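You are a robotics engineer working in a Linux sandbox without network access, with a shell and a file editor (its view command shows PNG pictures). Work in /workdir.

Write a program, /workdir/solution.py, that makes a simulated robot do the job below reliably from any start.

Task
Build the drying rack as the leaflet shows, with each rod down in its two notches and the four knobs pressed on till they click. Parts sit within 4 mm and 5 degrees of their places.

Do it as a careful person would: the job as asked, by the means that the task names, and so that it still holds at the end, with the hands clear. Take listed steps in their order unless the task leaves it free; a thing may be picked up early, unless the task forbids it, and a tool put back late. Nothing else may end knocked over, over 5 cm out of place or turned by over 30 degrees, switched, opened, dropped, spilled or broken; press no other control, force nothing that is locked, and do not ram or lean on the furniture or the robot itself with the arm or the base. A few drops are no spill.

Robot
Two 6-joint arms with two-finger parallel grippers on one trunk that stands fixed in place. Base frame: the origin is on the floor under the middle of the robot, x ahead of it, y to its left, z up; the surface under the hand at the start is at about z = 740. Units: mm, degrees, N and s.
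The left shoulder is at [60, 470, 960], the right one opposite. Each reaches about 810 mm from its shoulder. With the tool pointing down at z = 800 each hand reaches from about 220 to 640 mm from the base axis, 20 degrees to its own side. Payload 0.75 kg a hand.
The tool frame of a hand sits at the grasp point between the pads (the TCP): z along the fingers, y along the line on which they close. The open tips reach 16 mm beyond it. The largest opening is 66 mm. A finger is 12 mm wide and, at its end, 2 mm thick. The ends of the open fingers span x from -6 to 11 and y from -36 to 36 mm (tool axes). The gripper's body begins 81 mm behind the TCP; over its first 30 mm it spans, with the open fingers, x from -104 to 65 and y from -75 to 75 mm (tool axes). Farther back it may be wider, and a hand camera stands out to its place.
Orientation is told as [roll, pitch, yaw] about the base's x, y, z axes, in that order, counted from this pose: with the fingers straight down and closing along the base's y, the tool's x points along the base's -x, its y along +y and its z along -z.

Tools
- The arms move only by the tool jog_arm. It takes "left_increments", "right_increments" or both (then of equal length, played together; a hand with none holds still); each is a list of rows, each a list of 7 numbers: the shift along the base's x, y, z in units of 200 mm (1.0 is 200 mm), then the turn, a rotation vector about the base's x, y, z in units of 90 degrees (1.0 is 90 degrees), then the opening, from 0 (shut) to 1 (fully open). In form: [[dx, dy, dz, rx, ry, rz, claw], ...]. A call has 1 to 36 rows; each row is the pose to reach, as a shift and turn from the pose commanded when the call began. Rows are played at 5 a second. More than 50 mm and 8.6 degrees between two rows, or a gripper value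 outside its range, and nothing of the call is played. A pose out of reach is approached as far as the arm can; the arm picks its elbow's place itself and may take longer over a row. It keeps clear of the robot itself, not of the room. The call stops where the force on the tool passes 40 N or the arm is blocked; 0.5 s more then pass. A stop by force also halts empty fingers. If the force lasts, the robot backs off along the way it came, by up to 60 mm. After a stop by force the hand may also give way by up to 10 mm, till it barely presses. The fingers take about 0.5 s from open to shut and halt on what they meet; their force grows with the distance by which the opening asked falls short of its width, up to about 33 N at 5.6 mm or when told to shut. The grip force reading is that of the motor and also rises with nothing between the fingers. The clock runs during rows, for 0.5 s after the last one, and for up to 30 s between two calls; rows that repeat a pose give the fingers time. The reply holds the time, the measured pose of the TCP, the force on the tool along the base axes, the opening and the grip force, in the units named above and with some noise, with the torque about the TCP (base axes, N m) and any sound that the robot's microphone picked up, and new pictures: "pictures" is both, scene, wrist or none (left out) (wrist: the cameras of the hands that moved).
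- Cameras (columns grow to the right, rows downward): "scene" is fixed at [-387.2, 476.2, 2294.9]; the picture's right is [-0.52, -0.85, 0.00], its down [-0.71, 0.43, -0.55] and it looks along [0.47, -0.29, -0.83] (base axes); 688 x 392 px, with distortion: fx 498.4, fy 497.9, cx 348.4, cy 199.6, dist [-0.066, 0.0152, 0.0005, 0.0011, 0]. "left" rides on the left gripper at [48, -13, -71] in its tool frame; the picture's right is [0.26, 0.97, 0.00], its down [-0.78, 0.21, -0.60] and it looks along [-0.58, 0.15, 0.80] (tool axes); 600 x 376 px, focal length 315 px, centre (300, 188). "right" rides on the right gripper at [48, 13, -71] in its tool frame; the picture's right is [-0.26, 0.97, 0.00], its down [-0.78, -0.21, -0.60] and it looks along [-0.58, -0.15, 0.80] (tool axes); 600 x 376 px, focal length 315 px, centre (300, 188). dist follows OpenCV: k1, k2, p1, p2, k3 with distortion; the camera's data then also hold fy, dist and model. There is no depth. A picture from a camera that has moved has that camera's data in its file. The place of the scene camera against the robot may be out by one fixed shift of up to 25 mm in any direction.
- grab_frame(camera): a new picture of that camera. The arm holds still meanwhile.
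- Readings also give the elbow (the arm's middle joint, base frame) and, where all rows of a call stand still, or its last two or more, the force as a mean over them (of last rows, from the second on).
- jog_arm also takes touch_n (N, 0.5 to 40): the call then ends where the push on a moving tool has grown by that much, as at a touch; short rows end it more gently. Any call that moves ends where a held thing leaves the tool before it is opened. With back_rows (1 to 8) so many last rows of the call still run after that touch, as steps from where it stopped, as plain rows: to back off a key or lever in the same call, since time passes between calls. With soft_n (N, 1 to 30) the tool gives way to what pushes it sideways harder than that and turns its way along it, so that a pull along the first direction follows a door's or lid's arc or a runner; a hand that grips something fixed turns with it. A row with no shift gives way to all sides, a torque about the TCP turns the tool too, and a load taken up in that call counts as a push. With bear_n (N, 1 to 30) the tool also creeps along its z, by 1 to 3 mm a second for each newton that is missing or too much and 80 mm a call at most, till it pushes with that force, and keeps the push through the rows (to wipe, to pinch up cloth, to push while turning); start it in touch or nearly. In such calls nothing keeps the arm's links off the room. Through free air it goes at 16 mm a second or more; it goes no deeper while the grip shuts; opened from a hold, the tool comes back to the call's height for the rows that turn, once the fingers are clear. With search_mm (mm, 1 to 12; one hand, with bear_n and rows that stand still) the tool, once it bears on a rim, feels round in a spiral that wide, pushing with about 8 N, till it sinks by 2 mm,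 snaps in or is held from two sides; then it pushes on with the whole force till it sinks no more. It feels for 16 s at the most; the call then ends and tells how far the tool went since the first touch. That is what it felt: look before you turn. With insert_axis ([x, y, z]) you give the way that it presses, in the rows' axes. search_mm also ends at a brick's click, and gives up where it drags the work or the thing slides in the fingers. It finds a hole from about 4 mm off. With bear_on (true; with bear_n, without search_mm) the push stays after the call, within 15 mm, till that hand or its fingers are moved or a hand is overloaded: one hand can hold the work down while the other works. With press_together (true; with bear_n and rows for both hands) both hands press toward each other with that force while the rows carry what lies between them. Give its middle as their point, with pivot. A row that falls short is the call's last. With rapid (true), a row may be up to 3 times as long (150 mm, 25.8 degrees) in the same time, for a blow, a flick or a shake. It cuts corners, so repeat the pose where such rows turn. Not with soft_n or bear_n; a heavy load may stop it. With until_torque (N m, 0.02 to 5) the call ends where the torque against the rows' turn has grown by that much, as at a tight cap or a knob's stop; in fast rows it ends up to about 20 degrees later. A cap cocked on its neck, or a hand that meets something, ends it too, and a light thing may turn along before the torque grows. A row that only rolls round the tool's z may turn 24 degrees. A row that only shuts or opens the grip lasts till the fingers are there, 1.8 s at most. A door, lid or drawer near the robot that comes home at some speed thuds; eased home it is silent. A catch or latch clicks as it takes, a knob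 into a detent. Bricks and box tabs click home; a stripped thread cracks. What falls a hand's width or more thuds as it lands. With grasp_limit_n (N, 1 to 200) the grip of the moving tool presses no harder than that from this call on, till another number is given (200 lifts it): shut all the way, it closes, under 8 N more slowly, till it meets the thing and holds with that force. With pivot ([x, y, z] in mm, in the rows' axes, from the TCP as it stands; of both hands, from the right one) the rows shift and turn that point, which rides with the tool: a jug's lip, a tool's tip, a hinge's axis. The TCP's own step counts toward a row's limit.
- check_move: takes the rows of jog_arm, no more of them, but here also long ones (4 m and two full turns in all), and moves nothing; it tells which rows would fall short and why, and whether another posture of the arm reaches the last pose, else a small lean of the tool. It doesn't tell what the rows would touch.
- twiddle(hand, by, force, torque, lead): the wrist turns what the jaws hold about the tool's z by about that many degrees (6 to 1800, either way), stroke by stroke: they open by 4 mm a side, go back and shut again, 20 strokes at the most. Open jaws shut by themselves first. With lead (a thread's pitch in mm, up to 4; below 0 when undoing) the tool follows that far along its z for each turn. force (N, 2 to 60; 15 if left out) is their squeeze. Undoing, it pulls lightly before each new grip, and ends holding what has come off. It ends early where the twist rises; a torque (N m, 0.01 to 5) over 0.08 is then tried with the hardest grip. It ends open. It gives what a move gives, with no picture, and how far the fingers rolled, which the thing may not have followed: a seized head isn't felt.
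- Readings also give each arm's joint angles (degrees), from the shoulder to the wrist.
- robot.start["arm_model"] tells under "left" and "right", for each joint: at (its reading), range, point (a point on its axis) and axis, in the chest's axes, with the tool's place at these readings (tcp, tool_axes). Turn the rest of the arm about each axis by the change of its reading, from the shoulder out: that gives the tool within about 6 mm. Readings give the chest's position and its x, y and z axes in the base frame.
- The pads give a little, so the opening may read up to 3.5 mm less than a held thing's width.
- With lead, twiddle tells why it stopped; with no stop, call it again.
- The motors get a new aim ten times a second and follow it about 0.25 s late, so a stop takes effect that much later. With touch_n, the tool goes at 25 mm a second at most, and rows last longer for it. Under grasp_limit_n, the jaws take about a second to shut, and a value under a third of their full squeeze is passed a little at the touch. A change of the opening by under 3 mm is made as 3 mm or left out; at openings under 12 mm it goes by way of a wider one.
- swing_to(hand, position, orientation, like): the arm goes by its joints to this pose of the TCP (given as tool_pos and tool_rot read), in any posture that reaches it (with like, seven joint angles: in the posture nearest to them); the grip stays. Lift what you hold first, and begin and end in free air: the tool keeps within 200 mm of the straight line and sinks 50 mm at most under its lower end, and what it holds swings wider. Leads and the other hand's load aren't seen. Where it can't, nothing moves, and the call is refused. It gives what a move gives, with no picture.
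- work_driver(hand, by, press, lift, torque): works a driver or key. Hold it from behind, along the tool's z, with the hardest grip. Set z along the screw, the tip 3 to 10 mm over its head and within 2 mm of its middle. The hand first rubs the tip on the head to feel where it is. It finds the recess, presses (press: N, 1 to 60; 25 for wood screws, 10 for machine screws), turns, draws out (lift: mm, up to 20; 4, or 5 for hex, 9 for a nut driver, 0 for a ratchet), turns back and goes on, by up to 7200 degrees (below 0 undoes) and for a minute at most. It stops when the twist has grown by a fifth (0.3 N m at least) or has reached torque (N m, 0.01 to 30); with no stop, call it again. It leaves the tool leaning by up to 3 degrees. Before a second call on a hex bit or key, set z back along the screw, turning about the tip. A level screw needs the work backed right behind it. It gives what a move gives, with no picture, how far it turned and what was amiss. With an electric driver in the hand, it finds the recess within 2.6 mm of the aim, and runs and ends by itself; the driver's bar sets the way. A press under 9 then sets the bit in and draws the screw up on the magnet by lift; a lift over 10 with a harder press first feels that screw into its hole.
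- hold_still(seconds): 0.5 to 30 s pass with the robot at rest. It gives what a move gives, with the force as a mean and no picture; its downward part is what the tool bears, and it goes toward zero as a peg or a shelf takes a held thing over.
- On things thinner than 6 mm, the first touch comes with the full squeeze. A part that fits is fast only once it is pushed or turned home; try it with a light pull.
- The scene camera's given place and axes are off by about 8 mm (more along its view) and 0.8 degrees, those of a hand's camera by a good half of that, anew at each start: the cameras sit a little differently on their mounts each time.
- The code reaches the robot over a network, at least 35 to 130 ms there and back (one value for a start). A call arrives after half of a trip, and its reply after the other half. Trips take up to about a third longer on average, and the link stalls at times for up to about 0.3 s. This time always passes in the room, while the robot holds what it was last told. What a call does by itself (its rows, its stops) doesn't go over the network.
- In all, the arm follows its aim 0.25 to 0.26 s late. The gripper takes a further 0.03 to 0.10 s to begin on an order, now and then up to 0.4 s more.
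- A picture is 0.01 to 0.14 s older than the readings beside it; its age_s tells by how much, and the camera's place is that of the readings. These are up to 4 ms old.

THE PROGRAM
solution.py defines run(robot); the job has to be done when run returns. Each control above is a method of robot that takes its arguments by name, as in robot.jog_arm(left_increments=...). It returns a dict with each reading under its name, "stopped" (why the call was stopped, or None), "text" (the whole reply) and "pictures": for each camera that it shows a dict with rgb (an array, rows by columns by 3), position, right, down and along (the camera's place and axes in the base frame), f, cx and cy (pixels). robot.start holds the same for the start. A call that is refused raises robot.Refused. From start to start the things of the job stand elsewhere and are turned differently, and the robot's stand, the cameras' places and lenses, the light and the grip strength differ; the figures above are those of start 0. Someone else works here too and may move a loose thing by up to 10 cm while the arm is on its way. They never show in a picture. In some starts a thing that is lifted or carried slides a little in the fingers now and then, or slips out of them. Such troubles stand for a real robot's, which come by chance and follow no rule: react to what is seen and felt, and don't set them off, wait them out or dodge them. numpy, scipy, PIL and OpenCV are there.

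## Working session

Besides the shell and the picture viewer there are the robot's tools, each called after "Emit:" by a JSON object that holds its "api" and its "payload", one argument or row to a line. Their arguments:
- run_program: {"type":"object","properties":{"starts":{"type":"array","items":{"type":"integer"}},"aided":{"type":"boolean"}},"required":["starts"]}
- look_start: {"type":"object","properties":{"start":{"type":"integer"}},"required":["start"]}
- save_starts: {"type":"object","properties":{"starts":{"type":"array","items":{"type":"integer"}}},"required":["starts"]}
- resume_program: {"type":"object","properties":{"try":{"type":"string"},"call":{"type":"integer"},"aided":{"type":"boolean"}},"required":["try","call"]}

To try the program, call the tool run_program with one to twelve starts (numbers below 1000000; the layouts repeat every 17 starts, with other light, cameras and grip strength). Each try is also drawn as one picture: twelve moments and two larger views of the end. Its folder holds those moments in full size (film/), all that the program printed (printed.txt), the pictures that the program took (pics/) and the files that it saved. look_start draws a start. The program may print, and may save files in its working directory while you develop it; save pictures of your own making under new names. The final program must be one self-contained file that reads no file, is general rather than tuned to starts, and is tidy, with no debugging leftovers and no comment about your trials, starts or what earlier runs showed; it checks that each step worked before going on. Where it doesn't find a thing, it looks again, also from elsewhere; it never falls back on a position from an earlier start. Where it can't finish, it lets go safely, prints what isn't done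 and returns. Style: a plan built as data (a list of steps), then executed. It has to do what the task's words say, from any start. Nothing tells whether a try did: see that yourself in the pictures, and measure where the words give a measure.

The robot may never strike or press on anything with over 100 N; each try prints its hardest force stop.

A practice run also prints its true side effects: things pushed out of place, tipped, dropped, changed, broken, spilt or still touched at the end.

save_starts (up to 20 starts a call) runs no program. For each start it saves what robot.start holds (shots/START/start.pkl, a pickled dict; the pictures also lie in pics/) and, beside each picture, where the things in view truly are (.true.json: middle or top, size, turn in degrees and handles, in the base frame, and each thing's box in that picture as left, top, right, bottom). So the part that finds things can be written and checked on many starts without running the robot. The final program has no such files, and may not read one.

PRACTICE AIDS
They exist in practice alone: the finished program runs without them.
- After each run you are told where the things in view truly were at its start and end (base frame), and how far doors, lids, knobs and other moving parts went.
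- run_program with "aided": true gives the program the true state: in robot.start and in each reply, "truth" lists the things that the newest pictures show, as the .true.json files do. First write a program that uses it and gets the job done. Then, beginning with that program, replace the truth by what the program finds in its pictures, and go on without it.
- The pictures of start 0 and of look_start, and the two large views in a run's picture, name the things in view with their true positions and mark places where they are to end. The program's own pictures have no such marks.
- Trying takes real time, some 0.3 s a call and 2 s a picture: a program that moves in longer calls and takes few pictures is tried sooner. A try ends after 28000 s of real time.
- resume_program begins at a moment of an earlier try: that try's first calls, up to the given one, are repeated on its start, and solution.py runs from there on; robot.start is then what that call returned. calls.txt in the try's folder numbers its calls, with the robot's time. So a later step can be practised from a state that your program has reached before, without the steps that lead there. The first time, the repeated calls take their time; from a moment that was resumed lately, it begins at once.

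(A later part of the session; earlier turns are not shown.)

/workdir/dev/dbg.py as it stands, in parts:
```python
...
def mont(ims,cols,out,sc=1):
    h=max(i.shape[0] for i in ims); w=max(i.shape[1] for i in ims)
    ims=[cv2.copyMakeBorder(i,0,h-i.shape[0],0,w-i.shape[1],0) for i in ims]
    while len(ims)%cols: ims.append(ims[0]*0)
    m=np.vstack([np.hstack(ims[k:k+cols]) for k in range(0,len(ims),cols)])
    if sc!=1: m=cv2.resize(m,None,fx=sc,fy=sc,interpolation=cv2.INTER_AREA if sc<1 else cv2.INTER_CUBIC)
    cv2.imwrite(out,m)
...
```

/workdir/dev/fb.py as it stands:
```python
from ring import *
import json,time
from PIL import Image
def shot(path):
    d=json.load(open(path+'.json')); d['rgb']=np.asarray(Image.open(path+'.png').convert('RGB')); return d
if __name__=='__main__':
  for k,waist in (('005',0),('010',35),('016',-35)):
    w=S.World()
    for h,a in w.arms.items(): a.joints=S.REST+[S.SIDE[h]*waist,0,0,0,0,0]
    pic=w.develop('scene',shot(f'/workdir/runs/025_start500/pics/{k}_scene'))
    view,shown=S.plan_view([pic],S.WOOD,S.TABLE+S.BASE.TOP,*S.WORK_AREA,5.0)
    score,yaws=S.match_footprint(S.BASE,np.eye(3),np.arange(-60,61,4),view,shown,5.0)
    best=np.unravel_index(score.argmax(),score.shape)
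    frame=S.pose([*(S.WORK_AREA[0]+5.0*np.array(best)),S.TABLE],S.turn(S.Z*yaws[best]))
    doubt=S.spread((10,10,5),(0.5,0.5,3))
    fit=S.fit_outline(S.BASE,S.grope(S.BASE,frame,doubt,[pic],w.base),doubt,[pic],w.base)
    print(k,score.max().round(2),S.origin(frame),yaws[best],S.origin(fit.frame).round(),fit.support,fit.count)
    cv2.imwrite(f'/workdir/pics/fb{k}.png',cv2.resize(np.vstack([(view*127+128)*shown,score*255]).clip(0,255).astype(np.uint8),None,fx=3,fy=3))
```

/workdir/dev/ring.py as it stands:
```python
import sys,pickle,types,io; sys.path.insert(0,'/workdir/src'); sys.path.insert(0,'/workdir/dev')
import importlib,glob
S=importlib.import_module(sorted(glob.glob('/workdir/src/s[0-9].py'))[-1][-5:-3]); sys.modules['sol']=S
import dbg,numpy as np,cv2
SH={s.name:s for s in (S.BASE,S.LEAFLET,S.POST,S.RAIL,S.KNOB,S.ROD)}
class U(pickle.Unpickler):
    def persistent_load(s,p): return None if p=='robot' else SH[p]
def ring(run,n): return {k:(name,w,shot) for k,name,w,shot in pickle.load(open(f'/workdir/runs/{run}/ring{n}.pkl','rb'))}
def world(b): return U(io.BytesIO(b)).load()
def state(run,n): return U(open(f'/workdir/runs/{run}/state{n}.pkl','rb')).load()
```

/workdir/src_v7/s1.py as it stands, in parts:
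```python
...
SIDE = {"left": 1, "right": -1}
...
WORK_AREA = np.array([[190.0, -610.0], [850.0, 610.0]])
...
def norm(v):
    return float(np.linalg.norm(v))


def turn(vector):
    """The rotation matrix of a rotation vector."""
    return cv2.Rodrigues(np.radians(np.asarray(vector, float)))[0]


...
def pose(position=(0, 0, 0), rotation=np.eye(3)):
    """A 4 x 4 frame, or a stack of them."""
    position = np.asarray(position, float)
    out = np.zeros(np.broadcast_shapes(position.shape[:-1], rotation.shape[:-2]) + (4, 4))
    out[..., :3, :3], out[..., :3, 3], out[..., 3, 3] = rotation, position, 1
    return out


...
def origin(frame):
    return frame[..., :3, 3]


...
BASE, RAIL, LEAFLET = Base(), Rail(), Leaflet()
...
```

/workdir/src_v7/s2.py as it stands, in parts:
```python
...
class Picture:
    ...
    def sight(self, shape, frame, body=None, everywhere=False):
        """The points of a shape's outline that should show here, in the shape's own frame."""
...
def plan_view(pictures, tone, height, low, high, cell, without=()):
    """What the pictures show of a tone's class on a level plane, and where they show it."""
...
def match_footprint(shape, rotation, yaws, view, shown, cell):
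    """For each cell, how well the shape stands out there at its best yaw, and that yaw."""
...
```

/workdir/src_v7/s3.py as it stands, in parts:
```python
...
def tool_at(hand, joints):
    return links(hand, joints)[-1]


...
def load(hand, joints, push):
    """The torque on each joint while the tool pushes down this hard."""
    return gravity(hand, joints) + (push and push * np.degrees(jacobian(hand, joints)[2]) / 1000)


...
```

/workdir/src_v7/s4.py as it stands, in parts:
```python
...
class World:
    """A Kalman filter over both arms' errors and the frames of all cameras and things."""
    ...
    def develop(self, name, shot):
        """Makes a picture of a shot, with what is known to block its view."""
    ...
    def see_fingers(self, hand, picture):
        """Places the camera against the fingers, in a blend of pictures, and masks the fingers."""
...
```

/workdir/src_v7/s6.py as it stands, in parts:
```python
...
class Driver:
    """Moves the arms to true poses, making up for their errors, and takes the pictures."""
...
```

```bash
cd /workdir && python3 -c "
import sys; sys.path.insert(0,'dev')
import dbg,cv2,json
ims=[]
for n in [500, 517, 534, 551, 568, 585, 520, 521, 522, 523, 524, 525, 526, 527, 528, 529, 530, 531, 532, 533]:
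    im=cv2.imread(f'shots/{n}/pics/000_scene.png'); p=json.load(open(f'shots/{n}/pics/000_scene.json'))['position']
    cv2.putText(im,f'{n} {[round(x) for x in p]}',(4,24),0,.8,(0,255,255),2); ims.append(im)
dbg.mont(ims,4,'pics/ov.png',0.62)" && echo ok
```

```text
ok
```

View /workdir/pics/ov.png

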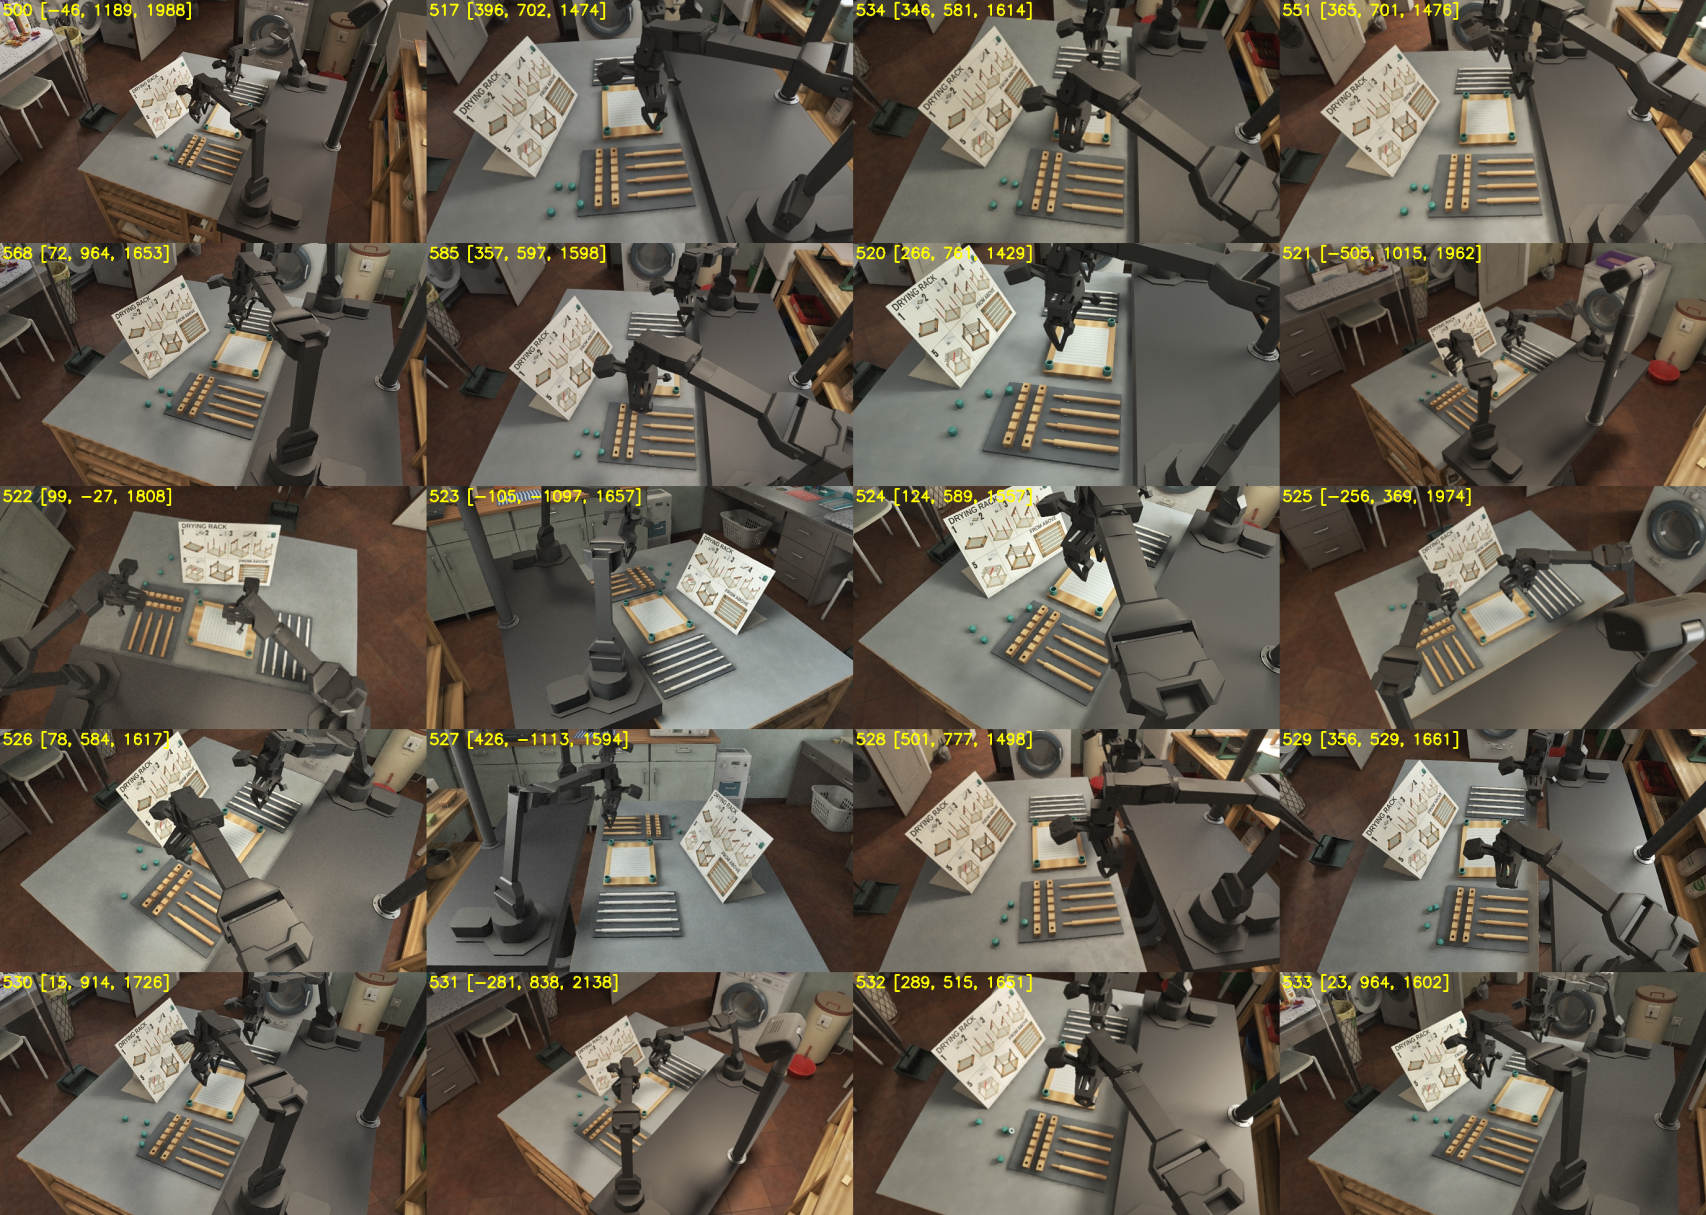

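```bash
cd /workdir && cat > dev/fb2.py <<'E'
from fb import *
import os,multiprocessing as mp
cv2.setNumThreads(1)
def case(n):
    st=pickle.load(open(f'/workdir/shots/{n}/start.pkl','rb'))
    w=S.World(); r=types.SimpleNamespace(start=st); S.Driver(r,w,None)
    T=[t for c in ('scene','left','right') for t in json.load(open(f'/workdir/shots/{n}/pics/000_{c}.true.json'))['things'] if t['name'].split()[-1]=='base']
    return w,st,T[0] if T else None
def one(n):
    w,st,t=case(n)
    if t is None: return f'{n} no truth'
    c=np.array(t['centre'][:2]); out=f'{n:>4} {c.round()} {t["yaw"]+90:4.0f}'
    for name in ('scene','left','right'):
        pic=w.develop(name,st['pictures'][name])
        if name!='scene': w.see_fingers(name,pic)
        v,shown=S.plan_view([pic],S.WOOD,S.TABLE+S.BASE.TOP,*S.WORK_AREA,5.0)
        l,_=S.plan_view([pic],S.LIGHT,S.TABLE+S.BASE.TOP,*S.WORK_AREA,5.0)
        out+=f' |{name[0]}'
        for view in (v,v-np.clip(l,-1,2)):
            score,yaws=S.match_footprint(S.BASE,np.eye(3),np.arange(-60,61,4),view,shown,5.0)
            tops=sorted(np.argwhere((score>=cv2.dilate(score,np.ones((15,15))))&(score>.05)),key=lambda t:-score[tuple(t)])
            d=[S.norm(S.WORK_AREA[0]+5*t-c) for t in tops]
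            k=next((i for i,x in enumerate(d) if x<(40 if name=='scene' else 55)),-1)
            out+=f' {k:2d}'+(f'({score[tuple(tops[k])]:.2f})' if k>=0 else '      ')
    return out
if __name__=='__main__':
    ns=sorted(int(n) for n in os.listdir('/workdir/shots') if n.isdigit())
    with mp.Pool(4) as p: print('\n'.join(p.map(one,ns)))
E
nproc; time python3 dev/fb2.py
```

```text
2
   0 [397. -33.]    0 |s  0(0.77)  0(1.24) |l  2(0.28)  1(0.42) |r  0(0.58)  0(0.99)
   1 [495.   4.]    1 |s  0(0.33)  1(0.58) |l -1       -1       |r  0(0.57)  0(0.95)
   2 [458. -38.]    4 |s  0(0.75)  0(1.33) |l  1(0.23) -1       |r  0(0.53)  0(0.90)
   3 [390.  12.]    2 |s  0(0.60)  0(1.00) |l  0(0.24)  1(0.40) |r  0(0.55)  0(0.94)
   4 [406. -96.]    0 |s  0(0.79)  0(1.33) |l  9(0.08) 11(0.11) |r  0(0.64)  0(1.09)
   5 [407. -97.]    0 |s  0(0.41)  0(0.69) |l  1(0.27)  1(0.49) |r  0(0.64)  0(1.11)
   6 [346. -36.]    0 |s  0(0.57)  0(0.99) |l  1(0.29)  1(0.47) |r  0(0.57)  0(0.98)
   7 [370. -90.]    1 |s  5(0.17) 29(0.10) |l -1       -1       |r  0(0.60)  0(1.07)
   8 [394.  14.]    0 |s  0(0.71)  0(1.19) |l  0(0.29)  0(0.48) |r  0(0.54)  0(0.82)
   9 [398.  15.]   -2 |s  0(0.57)  0(0.91) |l  0(0.34)  0(0.58) |r  0(0.57)  0(0.97)
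  10 [343. -45.]    0 |s  1(0.28)  0(0.37) |l  1(0.36)  1(0.60) |r  0(0.55)  0(0.94)
  11 [377.  18.]    0 |s  0(0.60)  0(1.08) |l -1       -1       |r  0(0.55)  0(0.94)
  12 [394.  12.]   -1 |s  0(0.49)  0(0.78) |l  0(0.30)  0(0.54) |r  0(0.56)  0(0.97)
  13 [ 396. -135.]    1 |s  0(0.69)  0(1.13) |l  1(0.28)  1(0.49) |r  0(0.56)  0(0.99)
  14 [405. -80.]    0 |s  0(0.41)  0(0.63) |l  2(0.29)  1(0.54) |r  0(0.50)  0(0.93)
  15 [444. -84.]   -1 |s  0(0.71)  0(1.13) |l  2(0.20)  8(0.22) |r  0(0.59)  0(1.01)
  16 [405.  20.]    0 |s  0(0.75)  0(1.23) |l  0(0.33)  0(0.57) |r  0(0.58)  0(0.99)
 500 [370. -89.]    1 |s  1(0.39)  1(0.75) |l 11(0.10) 14(0.12) |r  0(0.52)  0(0.93)
 517 [370. -90.]    1 |s  0(0.52)  0(0.95) |l  2(0.21)  1(0.38) |r  0(0.62)  0(1.07)
 520 [343. -45.]    0 |s  0(0.60)  0(1.09) |l 12(0.11) 12(0.12) |r  0(0.56)  0(0.95)
 521 [377.  18.]    0 |s  0(0.54)  0(0.91) |l  8(0.13)  5(0.23) |r  0(0.59)  0(0.98)
 522 [394.  12.]   -1 |s  0(0.71)  0(1.21) |l  0(0.28)  0(0.50) |r  0(0.50)  0(0.87)
 523 [ 396. -135.]    1 |s  0(0.73)  0(1.27) |l  2(0.25)  1(0.48) |r  0(0.55)  0(0.92)
 524 [405. -80.]    0 |s  0(0.39)  0(0.71) |l  2(0.22)  1(0.48) |r  0(0.60)  0(1.07)
 525 [444. -84.]   -1 |s  0(0.74)  0(1.23) |l  1(0.28)  1(0.49) |r  0(0.56)  0(0.93)
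 526 [405.  20.]    0 |s  0(0.37)  0(0.56) |l  1(0.25)  1(0.38) |r  0(0.62)  0(1.03)
 527 [397. -33.]    0 |s  0(0.78)  0(1.31) |l  1(0.28)  1(0.50) |r  0(0.58)  0(0.99)
 528 [495.   4.]    1 |s  0(0.44)  0(0.74) |l  5(0.10)  6(0.14) |r  0(0.57)  0(0.94)
 529 [458. -38.]    4 |s  0(0.40)  0(0.56) |l  2(0.25)  1(0.52) |r  0(0.58)  0(0.99)
 530 [390.  12.]    2 |s  0(0.60)  0(1.03) |l  1(0.26)  0(0.41) |r  0(0.68)  0(1.11)
 531 [406. -96.]    0 |s  0(0.55)  0(0.91) |l  1(0.25) -1       |r  0(0.54)  0(0.92)
 532 [407. -97.]    0 |s  0(0.33)  0(0.48) |l  1(0.25)  1(0.44) |r  0(0.63)  0(1.10)
 533 [346. -36.]    0 |s  0(0.64)  0(1.15) |l 10(0.13)  9(0.15) |r  0(0.59)  0(1.03)
 534 [370. -89.]    1 |s 11(0.16) -1       |l  6(0.17)  4(0.25) |r  0(0.56)  0(1.04)
 551 [370. -89.]    1 |s  0(0.71)  0(1.21) |l  1(0.28)  1(0.46) |r  0(0.59)  0(1.04)
 568 [370. -90.]    1 |s -1       -1       |l  2(0.27)  1(0.52) |r  0(0.61)  0(1.04)
 585 [370. -90.]    1 |s 17(0.11) -1       |l 10(0.09) 14(0.12) |r  0(0.64)  0(1.02)
real	0m33.024s
user	1m3.168s
sys	0m1.040s
```

```bash
cd /workdir && cat > dev/fb3.py <<'E'
from fb2 import *
ims=[]
for n in map(int,sys.argv[1:]):
    w,st,t=case(n); pic=w.develop('scene',st['pictures']['scene'])
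    v,shown=S.plan_view([pic],S.WOOD,S.TABLE+S.BASE.TOP,*S.WORK_AREA,5.0)
    a=cv2.resize(((v*90+160)*shown).clip(0,255).astype(np.uint8),None,fx=2.8,fy=2.8)
    c=(pic.classes[S.WOOD]*127+128).astype(np.uint8)
    ims+=[pic.rgb[:,:,::-1],cv2.cvtColor(c,8),cv2.cvtColor(a,8)]
dbg.mont(ims,3,'/workdir/pics/ov.png',0.8)
E
python3 dev/fb3.py 568 7 && echo ok
```

```text
ok
```

View /workdir/pics/ov.png

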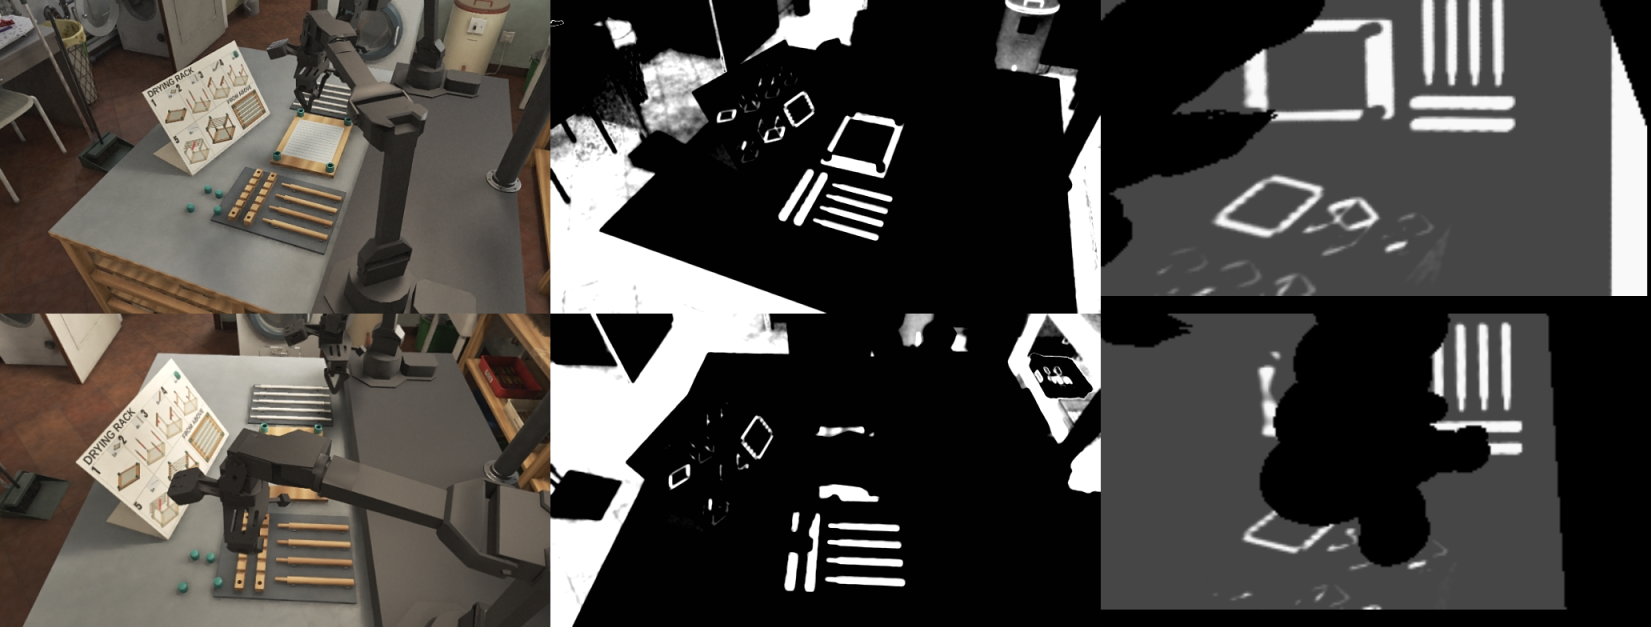

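```bash
cd /workdir && grep -n "REST" src/s3.py src/s5.py | head; cat > dev/fb4.py <<'E'
from fb2 import *
out=[]
for n in sorted(int(n) for n in os.listdir('/workdir/shots') if n.isdigit()):
    w,st,t=case(n); f=S.pose((*t['centre'][:2],740),S.turn(S.Z*(t['yaw']+90))); cs=[]
    for waist in (0,35,-35,70):
        for h,a in w.arms.items(): a.joints=S.REST+[S.SIDE[h]*waist,0,0,0,0,0]
        pic=w.develop('scene',st['pictures']['scene']); cs.append(len(pic.sight(S.BASE,f,w.base).tone))
    out.append(f'{n}:{cs}')
print(*out)
for waist in (0,35,-35,70): print(S.origin(S.tool_at('left',S.REST+[waist,0,0,0,0,0])))
dbg.mont([cv2.imread(f'/workdir/runs/025_start500/pics/{k}.png') for k in ('002_left','004_right','012_left','014_right')],2,'/workdir/pics/ov.png',0.8)
E
python3 dev/fb4.py
```

```text
src/s5.py:15:REST = np.array([0.0, -28.0, 112.0, 0.0, 78.0, 0.0])
src/s5.py:275:        return Passage(hand, start, REST, carried, scene, 8.0).find(self.random) is not None
0:[207, 207, 207, 207] 1:[100, 205, 151, 205] 2:[66, 50, 168, 202] 3:[216, 216, 216, 216] 4:[157, 102, 205, 27] 5:[207, 207, 161, 207] 6:[206, 206, 133, 206] 7:[219, 219, 169, 219] 8:[112, 206, 40, 206] 9:[118, 206, 47, 206] 10:[207, 207, 113, 207] 11:[202, 193, 202, 124] 12:[207, 207, 149, 207] 13:[203, 203, 203, 203] 14:[207, 207, 170, 207] 15:[163, 218, 218, 218] 16:[107, 205, 150, 205] 500:[97, 137, 70, 199] 517:[160, 220, 220, 220] 520:[26, 115, 168, 216] 521:[96, 95, 103, 2] 522:[216, 216, 216, 216] 523:[192, 139, 204, 39] 524:[205, 205, 39, 205] 525:[207, 207, 207, 207] 526:[201, 206, 42, 206] 527:[214, 214, 214, 214] 528:[219, 219, 219, 219] 529:[219, 219, 219, 219] 530:[42, 104, 97, 189] 531:[204, 204, 164, 204] 532:[207, 207, 163, 207] 533:[76, 48, 150, 86] 534:[219, 219, 186, 219] 551:[109, 218, 203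, 218] 568:[44, 72, 97, 190] 585:[219, 219, 185, 219]
[ 331.84  470.   1094.18]
[ 282.68  625.92 1094.18]
[ 282.68  314.08 1094.18]
[ 152.97  725.44 1094.18]
```

View /workdir/pics/ov.png

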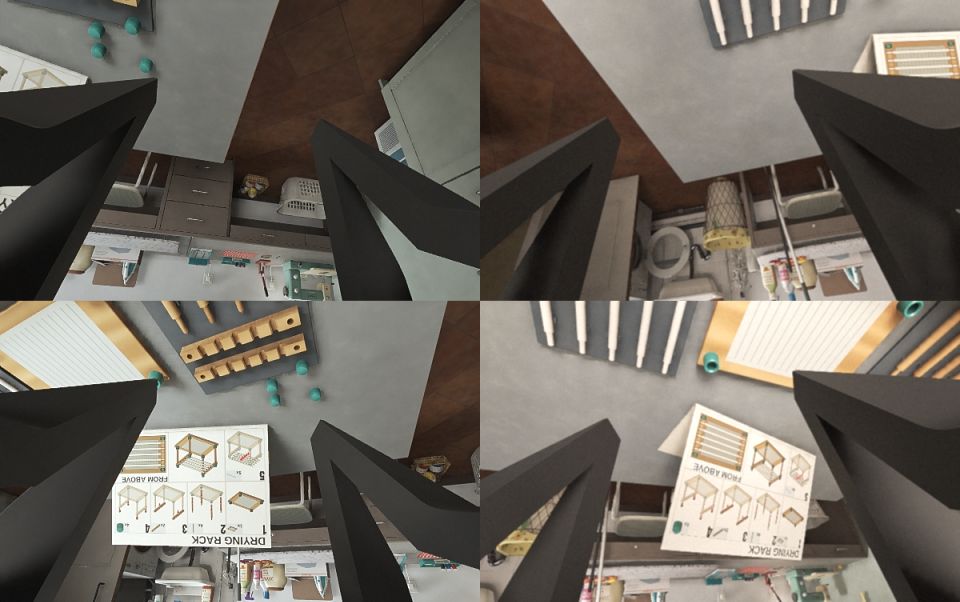

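```bash
cd /workdir && cat dev/sub.py; grep -n "check_base\|find_base\|uncertainty\|\.astray" src/*.py dev/hooks.py; sed -n '/def viewpoint/,/^    def [a-z_]*(self, hand, goal/p' src/s5.py | head -70; cat dev/hooks.py
```

```text
def sub(f,a,b):
    f='/workdir/'+f; s=open(f).read(); assert s.count(a)==1,(f,a,s.count(a)); open(f,'w').write(s.replace(a,b))
src/s4.py:38:        self.astray = self.studied = False
src/s4.py:84:    def uncertainty(self, thing, reference):
src/s4.py:267:    def find_base(self, picture):
src/s7.py:33:    def check_base(self):
src/s7.py:39:            self.world.find_base(picture)
src/s7.py:45:            self.check_base()
src/s7.py:73:            if world.base.frame is None and world.find_base(picture):
src/s7.py:89:        self.check_base()
src/s7.py:102:                part.astray = astray
src/s7.py:167:        elif part.astray:
src/s8.py:118:        return sorted(world.loose(shape), key=lambda part: not part.astray)
src/s8.py:122:        groups = [[part for part in parts if part.astray == astray] for astray in (True, False)]
src/s9.py:62:        self.scout.check_base()
src/s9.py:176:            part.astray = True
src/s9.py:199:        self.scout.check_base()
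src/s9.py:203:        self.scout.check_base()
dev/hooks.py:50:        if p in m: L('    held',_f(origin(p.frame)),_f(p.frame[:3,:3]@p.shape.axis*57.3),'sd vs base',_f(np.sqrt(w.uncertainty(p,w.base).diagonal())))
    def viewpoint(self, hand, targets, distances, slopes, earlier=(), margin=25.0, keep_clear=()):
        """A posture from which the hand's camera sees most of these points from a new side."""
        world, lens = self.world, self.lenses[hand]
        centre, mount = np.mean(targets, axis=0), world.cameras[hand].frame
        scene = Scene(self.obstacles(hand) + list(keep_clear))
        blocking = Scene(self.obstacles(hand))
        aim = along(np.r_[(AIM_PIXEL - lens.centre) / lens.focal, 1], (0, 0, 0))
        rolled = SPINS[::2] @ inverse(aim)
        cameras, costs = [], []
        for azimuth, slope, distance in itertools.product(range(0, 360, 20), slopes, distances):
            way = turn(Z * azimuth) @ turn(-Y * slope) @ X
            eye = centre + distance * way
            if norm(eye - SHOULDER[hand]) > 740:
                continue
            lengths = np.linalg.norm(targets - eye, axis=1)
            open_ = blocking.hit(eye, unit(targets - eye))[0] > lengths - 15
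            frames = along(-way, eye) @ rolled
            local = (targets - eye) @ frames[:, :3, :3]
            pixels = local[..., :2] / np.maximum(local[..., 2:], 1) * lens.focal + lens.centre
            seen = (lens.shows(pixels) & open_).mean(1)
            stale = sum(max(0, 1 - angle(way, origin(camera) - centre) / 60) for camera, _ in earlier)
            cameras.append(frames)
            costs.append(np.where(seen > 0.25, 12 * (1 - seen) + 8 * stale + distance / 70, np.inf))
        if not cameras:
            return None
        joints = postures(hand, np.concatenate(cameras) @ inverse(mount)).reshape(-1, 6)
        cost = np.tile(np.concatenate(costs), 2) + 0.6 * awkwardness(joints)
        cost += np.nan_to_num(np.abs(joints - world.arms[hand].joints).max(1)) / 120
        for _, posture in earlier:
            cost += np.nan_to_num(np.maximum(1 - np.linalg.norm(joints - posture, axis=1) / 90, 0))
        order = cheapest(cost, 1200)
        for batch in np.array_split(order, len(order) // 100 + 1) if len(order) else ():
            free = clearance(hand, joints[batch], gripper_balls(FULL_GAP), scene, limit=margin + 1) > margin
            if free.any():
                return joints[batch[free.argmax()]]
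        return None

    def route(self, hand, goal, margin):
# ======== practice hooks
import sys,time,pickle,os,faulthandler,traceback,io,types,collections
sys.path.insert(0,'/workdir/dev')
import dbg
CONFIG={'last':None,'resume':None,'limit':3000}
_S=types.SimpleNamespace(**{k:v for k,v in globals().items()})
_m=types.ModuleType('sol'); sys.modules['sol']=_m
for _k,_v in list(globals().items()):
    if isinstance(_v,type) and _v.__module__==__name__: _v.__module__='sol'; setattr(_m,_k,_v)
_G={'n':0,'t0':time.time(),'log':None,'sim':0,'ring':collections.deque(maxlen=10),'truth':collections.deque(maxlen=12),'robot':0.}
_SH={s.name:s for s in (BASE,LEAFLET,POST,RAIL,KNOB,ROD)}
def L(*a):
    if _G['log'] is None: _G['log']=open('dev.txt','w')
    print(f"[{_G['n']} {time.time()-_G['t0']:.0f}s]",*a,file=_G['log'],flush=True)
class _P(pickle.Pickler):
    def persistent_id(s,o):
        if any(o is v for v in _SH.values()): return o.name
        if o is _G.get('rob'): return 'robot'
class _U(pickle.Unpickler):
    def persistent_load(s,p): return _G.get('rob') if p=='robot' else _SH[p]
def _dumps(o): b=io.BytesIO(); _P(b).dump(o); return b.getvalue()
def _load(f): return _U(open(f,'rb')).load()
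def _f(v): return np.array2string(np.asarray(v,float),precision=1,suppress_small=True,max_line_width=200)
def _wrap(cls,name,before=None,after=None):
    f=getattr(cls,name)
    def g(s,*a,**k):
        c=before(s,*a,**k) if before else None; t=time.time(); r=f(s,*a,**k)
        if after: after(s,r,time.time()-t,*a,**k)
        return r
    setattr(cls,name,g)
def _call(s,r,dt,control,**k):
    _G['n']+=1; _G['robot']+=dt
    if time.time()-_G['t0']>CONFIG['limit']-60: raise SystemError('time limit')
    if control=='grab_frame' and r.get('truth'):
        T=r['truth']; _G['truth'].append((_G['n'],T['things'] if isinstance(T,dict) else T))
    if control=='grab_frame': _G['ring'].append((_G['n'],k['camera'],_dumps(s.world),r['pictures'][k['camera']])); return
    _G['sim']=r['time_s']; _G['last']=r; h=k.get('hand') or ('left' if 'left_increments' in k else 'right')
    extra=[l for l in r['text'].split('\n') if "joints allow" not in l and not l.startswith(("left_","right_",'chest','time_s','stops so far'))]
    L(f"  {control[:3]} {h[0]} {len(k.get(h+'_increments',[]))}r",_f(origin(s.tool(h))),'F',_f(r[h+'_contact_force']),'gap',r[h+'_finger_gap'],f'push {s.push[h]:.0f}' if s.push[h] else '',*extra)
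_wrap(Driver,'call',None,_call)
def _play0(s,h,aims): _G['j0']=(s.world.arms[h].joints.copy(),None if s.aim[h] is None else s.aim[h].copy(),_G['sim'])
def _play1(s,r,dt,h,aims):
    with open('joints.pkl','ab') as f: pickle.dump((_G['n'],h,_G['j0'],np.array(aims),s.world.arms[h].joints.copy(),s.push[h],bool(s.world.held(h)),_G['sim'],dt,_G['last'][h+'_contact_force']),f)
_wrap(Driver,'play',_play0,_play1)
def _look(s,r,dt,name):
    pic,m=r; w=s.world; txt=' '.join(f'{b.shape.name[:3]}{w.bodies.index(b)-7}:{v:.2f}' for b,v in m.items())
    L(f'  look {name}',txt)
    for h in HANDS:
        p=w.held(h)
        if p in m: L('    held',_f(origin(p.frame)),_f(p.frame[:3,:3]@p.shape.axis*57.3),'sd vs base',_f(np.sqrt(w.uncertainty(p,w.base).diagonal())))
    os.makedirs('ov',exist_ok=True); cv2.imwrite(f"ov/{_G['n']:04d}.jpg",dbg.overlay(_S,w,pic,f"{_G['n']} {name[0]} {txt}"),[1,88])
_wrap(Driver,'look',None,_look)
_wrap(Driver,'travel',None,lambda s,r,dt,h,g,*a: L(f' travel {h} {r}',_f(g),'err',_f(s.world.arms[h].posture()-g),f'{dt:.1f}s'))
_wrap(Driver,'settle',None,lambda s,r,dt,h,g,pts,*a: L(f' settle {h} miss',_f((place(g,pts)-place(s.tool(h),pts)).ravel()),_f(step_to(s.tool(h),g)[3:])))
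def _dumpfind(w,shapes,pics,low,high,level=TABLE):
    if _G['n']<90 and not CONFIG['resume'] and CONFIG['last']!=1: return
    ps=[dict(rgb=cv2.imencode('.png',p.rgb)[1],frame=p.frame,focal=p.focal,centre=p.centre,free=cv2.imencode('.png',p.free)[1],hiding=p.hiding,scene=p.scene) for p in pics]
    open(f"find{_G['n']}.pkl",'wb').write(_dumps((w,shapes,ps,low,high,level,_G['truth'])))
def _found(s,r,dt,shapes,*a):
    L(f' found {dt:.1f}s',*[f"| {sh.name} {su:.2f} {_f(origin(f))} {_f(f[:3,:3]@sh.axis*10)}" for su,sh,f in r][:20])
    try:
        known=[origin(s.frame(p)) for p in s.known()]; seen={}
        for n,T in _G['truth']:
            for t in T:
                if any(sh.name in t['name'] for sh in shapes) and 'centre' in t and min(norm(k-t['centre']) for k in known)>8: seen[tuple(t['centre'])]=f"| {n}: {t['centre']} y{t.get('yaw')} t{t.get('tilt')}"
        if _G['n']>=90 or CONFIG['resume']: L('   TRUTH',*list(seen.values())[-4:])
    except Exception as e: L('truth?',repr(e))
_wrap(World,'find_parts',_dumpfind,_found)
_call0=Driver.call
def _dropcall(s,control,**k):
    st=_G.get('step'); plan=_G.get('drops',{})
    if control=='jog_arm' and st in plan:
        h='left' if 'left_increments' in k else 'right'; rows=k[h+'_increments']; held=[x for x in HANDS if s.world.held(x)]
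        if held and len(rows)>=10 and s.claw[held[0]]==0 and _G['rnd'].rand()<(0.55 if held[0]==h else 0.12):
            del plan[st]; g=held[0]; L('FORCED DROP',g,s.world.held(g).shape.name)
            if g==h:
                n=_G['rnd'].randint(3,len(rows)-3); rows=[list(r) for r in rows[:n+2]]
                for r in rows[n:]: r[6]=0.7
                _call0(s,control,**{**k,h+'_increments':rows})
            else: _call0(s,control,pictures='none',**{g+'_increments':[[0]*6+[0.7]]*3})
            r=_call0(s,control,pictures='none',**{g+'_increments':[[0]*7]*4}); r['stopped']='forced drop'; s.aim[g]=None; return r
    return _call0(s,control,**k)
Driver.call=_dropcall
_wrap(World,'forget',lambda s,p: L(' FORGET',p.shape.name,s.bodies.index(p)-7))
_wrap(Handler,'take',lambda s,h,p,c: L(f'TAKE {h} {p.shape.name}{s.world.bodies.index(p)-7} cost {c.cost:.1f} q',_f(c.joints),'part',_f(origin(s.world.frame(p))),_f(s.world.frame(p)[:3,2]*10)))
_wrap(Handler,'lower',lambda s,h,g,f: L('LOWER',_f(step_to(g,s.driver.tool(h))),'goal',_f(origin(g))),lambda s,r,dt,h,g,f: L(f'LOWERED left {r:.1f}',_f(step_to(g,s.driver.tool(h)))))
_wrap(Handler,'press',lambda s,*a: L('PRESS'))
_wrap(Handler,'straighten',lambda s,h,k,l: L('STRAIGHTEN',h,_f(l),*_true()),lambda s,r,dt,h,k,l: L('STRAIGHTENED',*_leans(),*_true()))
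def _leans():
    b=_G['b']; return ['lean']+[_f(b.lean(c)[:2]) for c in CORNERS if (KNOB,c) in b.fitted]
def _true():
    base=None; out={}
    for n,T in _G['truth']:
        for t in T:
            if 'base' in t['name']: base=pose(t['centre'],turn(Z*(t['yaw']+90)))
    if base is None: return []
    for n,T in _G['truth']:
        for t in T:
            if 'knob' in t['name'] and t['centre'][2]>930:
                p=place(inverse(base),t['centre'])[:2]; c=tuple(np.sign(p).astype(int)); out[c]=f"{n}:{_f(p-BASE.SOCKETS[c][:2])}"
    return ['TRUE']+[out.get(c,'-') for c in CORNERS]
_wrap(Handler,'set_down',lambda s,*a: L('SETDOWN'))
_wrap(Builder,'misfit',None,lambda s,r,dt,st,p: L(f'MISFIT {p.shape.name} {r:.1f}'))
_wrap(Planner,'meeting',None,lambda s,r,dt,*a,**k: L(f' meeting {dt:.1f}s',*((f'{r.cost:.1f}',_f(r.giver_joints),_f(r.choice.joints),_f(origin(r.choice.tool))) if r else [None])))
_wrap(Scout,'study',None,lambda s,r,dt,k: L('STUDIED',k.shape.name,*((_f(origin(k.frame)),_f(k.frame[:3,:3]@k.shape.axis*10)) if k.frame is not None else ['GONE'])))
def _init(s,*a):
    Exception.__init__(s,*a); L('MISHAP',*a); print(_G['n'],end=' ')
    pickle.dump(list(_G['ring']),open(f"ring{_G['n']}.pkl",'wb'))
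Mishap.__init__=_init
def _save(b):
    lens={h:(p.rgb,p.tones,p.classes,p.hiding,p.scene) for h,p in b.planner.lenses.items()}
    for p in b.planner.lenses.values(): p.rgb=p.tones=p.classes=p.hiding=p.scene=None
    open(f"state{_G['n']}.pkl",'wb').write(_dumps(b))
    for h,p in b.planner.lenses.items(): p.rgb,p.tones,p.classes,p.hiding,p.scene=lens[h]
def _report(b):
    w=b.world; L('   ',*_leans(),*_true())
    for (sh,spot),p in list(b.fitted.items())[-1:]:
        f=inverse(w.base.frame)@w.frame(p); L('   fitted',sh.name,spot,_f(origin(f)),_f(f[:3,:3]@sh.axis*57.3))
def _step(s,st):
    _G['b']=s; _G['step']=PLAN.index(st); _save(s); L('STEP',PLAN.index(st),describe(st),'base',s.world.base.frame is not None and _f(origin(s.world.base.frame)),f"sim {_G['sim']:.0f} robot {_G['robot']:.0f}s")
    if CONFIG['last'] is not None and PLAN.index(st)>CONFIG['last']: raise SystemError('last step')
_wrap(Builder,'carry_out',_step,lambda s,r,dt,st:_report(s))
def _trick(name):
    T=_G.get('tricks',{})
    if T.get(name)==_G.get('step'): del T[name]; L('TRICK',name); return True
_fetch0=Handler.fetch
def _fetch(s,shape,hand,goals):
    p=_fetch0(s,shape,hand,goals)
    if _trick('setdown'): s.set_down(p); p=_fetch0(s,shape,hand,goals)
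    return p
Handler.fetch=_fetch
_lower0=Handler.lower
def _lower(s,h,g,f):
    if f is FITTINGS[KNOB] and _trick('loose'): f=f._replace(push=3.)
    return _lower0(s,h,g,f)
Handler.lower=_lower
_carry0=Builder.carry_out
def _carry(s,st):
    _G['step']=PLAN.index(st); _G['b']=s
    if not s.unsettled and _trick('lean'):
        R=_G['rnd']; c=CORNERS[R.randint(4)]; way=heading(R.choice([90*c[1],90*c[1],-90*c[1],0,180]))*5; w=s.world; k=s.fitted[KNOB,c]; h=HAND_AT[c[1]]
        L('  push',c,_f(way)); keep=(World.sway,World.assume,Scout.look); looks=[Scout.look]
        World.sway=World.assume=lambda *a: None; Scout.look=lambda sc,h: looks.pop()(sc,h) if looks else None
        try: s.handler.straighten(h,k,-way)
        finally: World.sway,World.assume,Scout.look=keep
        s.scout.rest_both(); w.sway(0.4)
    _carry0(s,st)
Builder.carry_out=_carry
_run=run
def run(robot):
    global Builder
    exec(CONFIG.get('code',''),globals())
    faulthandler.dump_traceback_later(CONFIG['limit'],exit=True,file=open('watchdog.txt','w')); _G['rob']=robot; _G['t0']=time.time()
    _G['rnd']=R=np.random.RandomState(int(abs(sum(robot.start['left_tool_pos'])*1e3+sum(robot.start['left_joint angles'])*77))%10**8+CONFIG.get('seed',0))
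    _G['drops']=dict.fromkeys(eval(CONFIG.get('drops','[]'))); L('DROPS',list(_G['drops']))
    _G['tricks']=eval(CONFIG.get('tricks','{}')); L('TRICKS',_G['tricks'])
    try:
        if CONFIG['resume']:
            b=_load(CONFIG['resume']); _G['n']=int(CONFIG['resume'].split('state')[-1][:-4]); b.driver.take_in(robot.start); Builder=lambda robot: b
        _run(robot)
    except Exception:
        L(traceback.format_exc()); print(traceback.format_exc()[-200:])
    print('calls',_G['n'],'real',round(time.time()-_G['t0']),'robot',round(_G['robot']),'sim',_G['sim'])
    faulthandler.cancel_dump_traceback_later()
```

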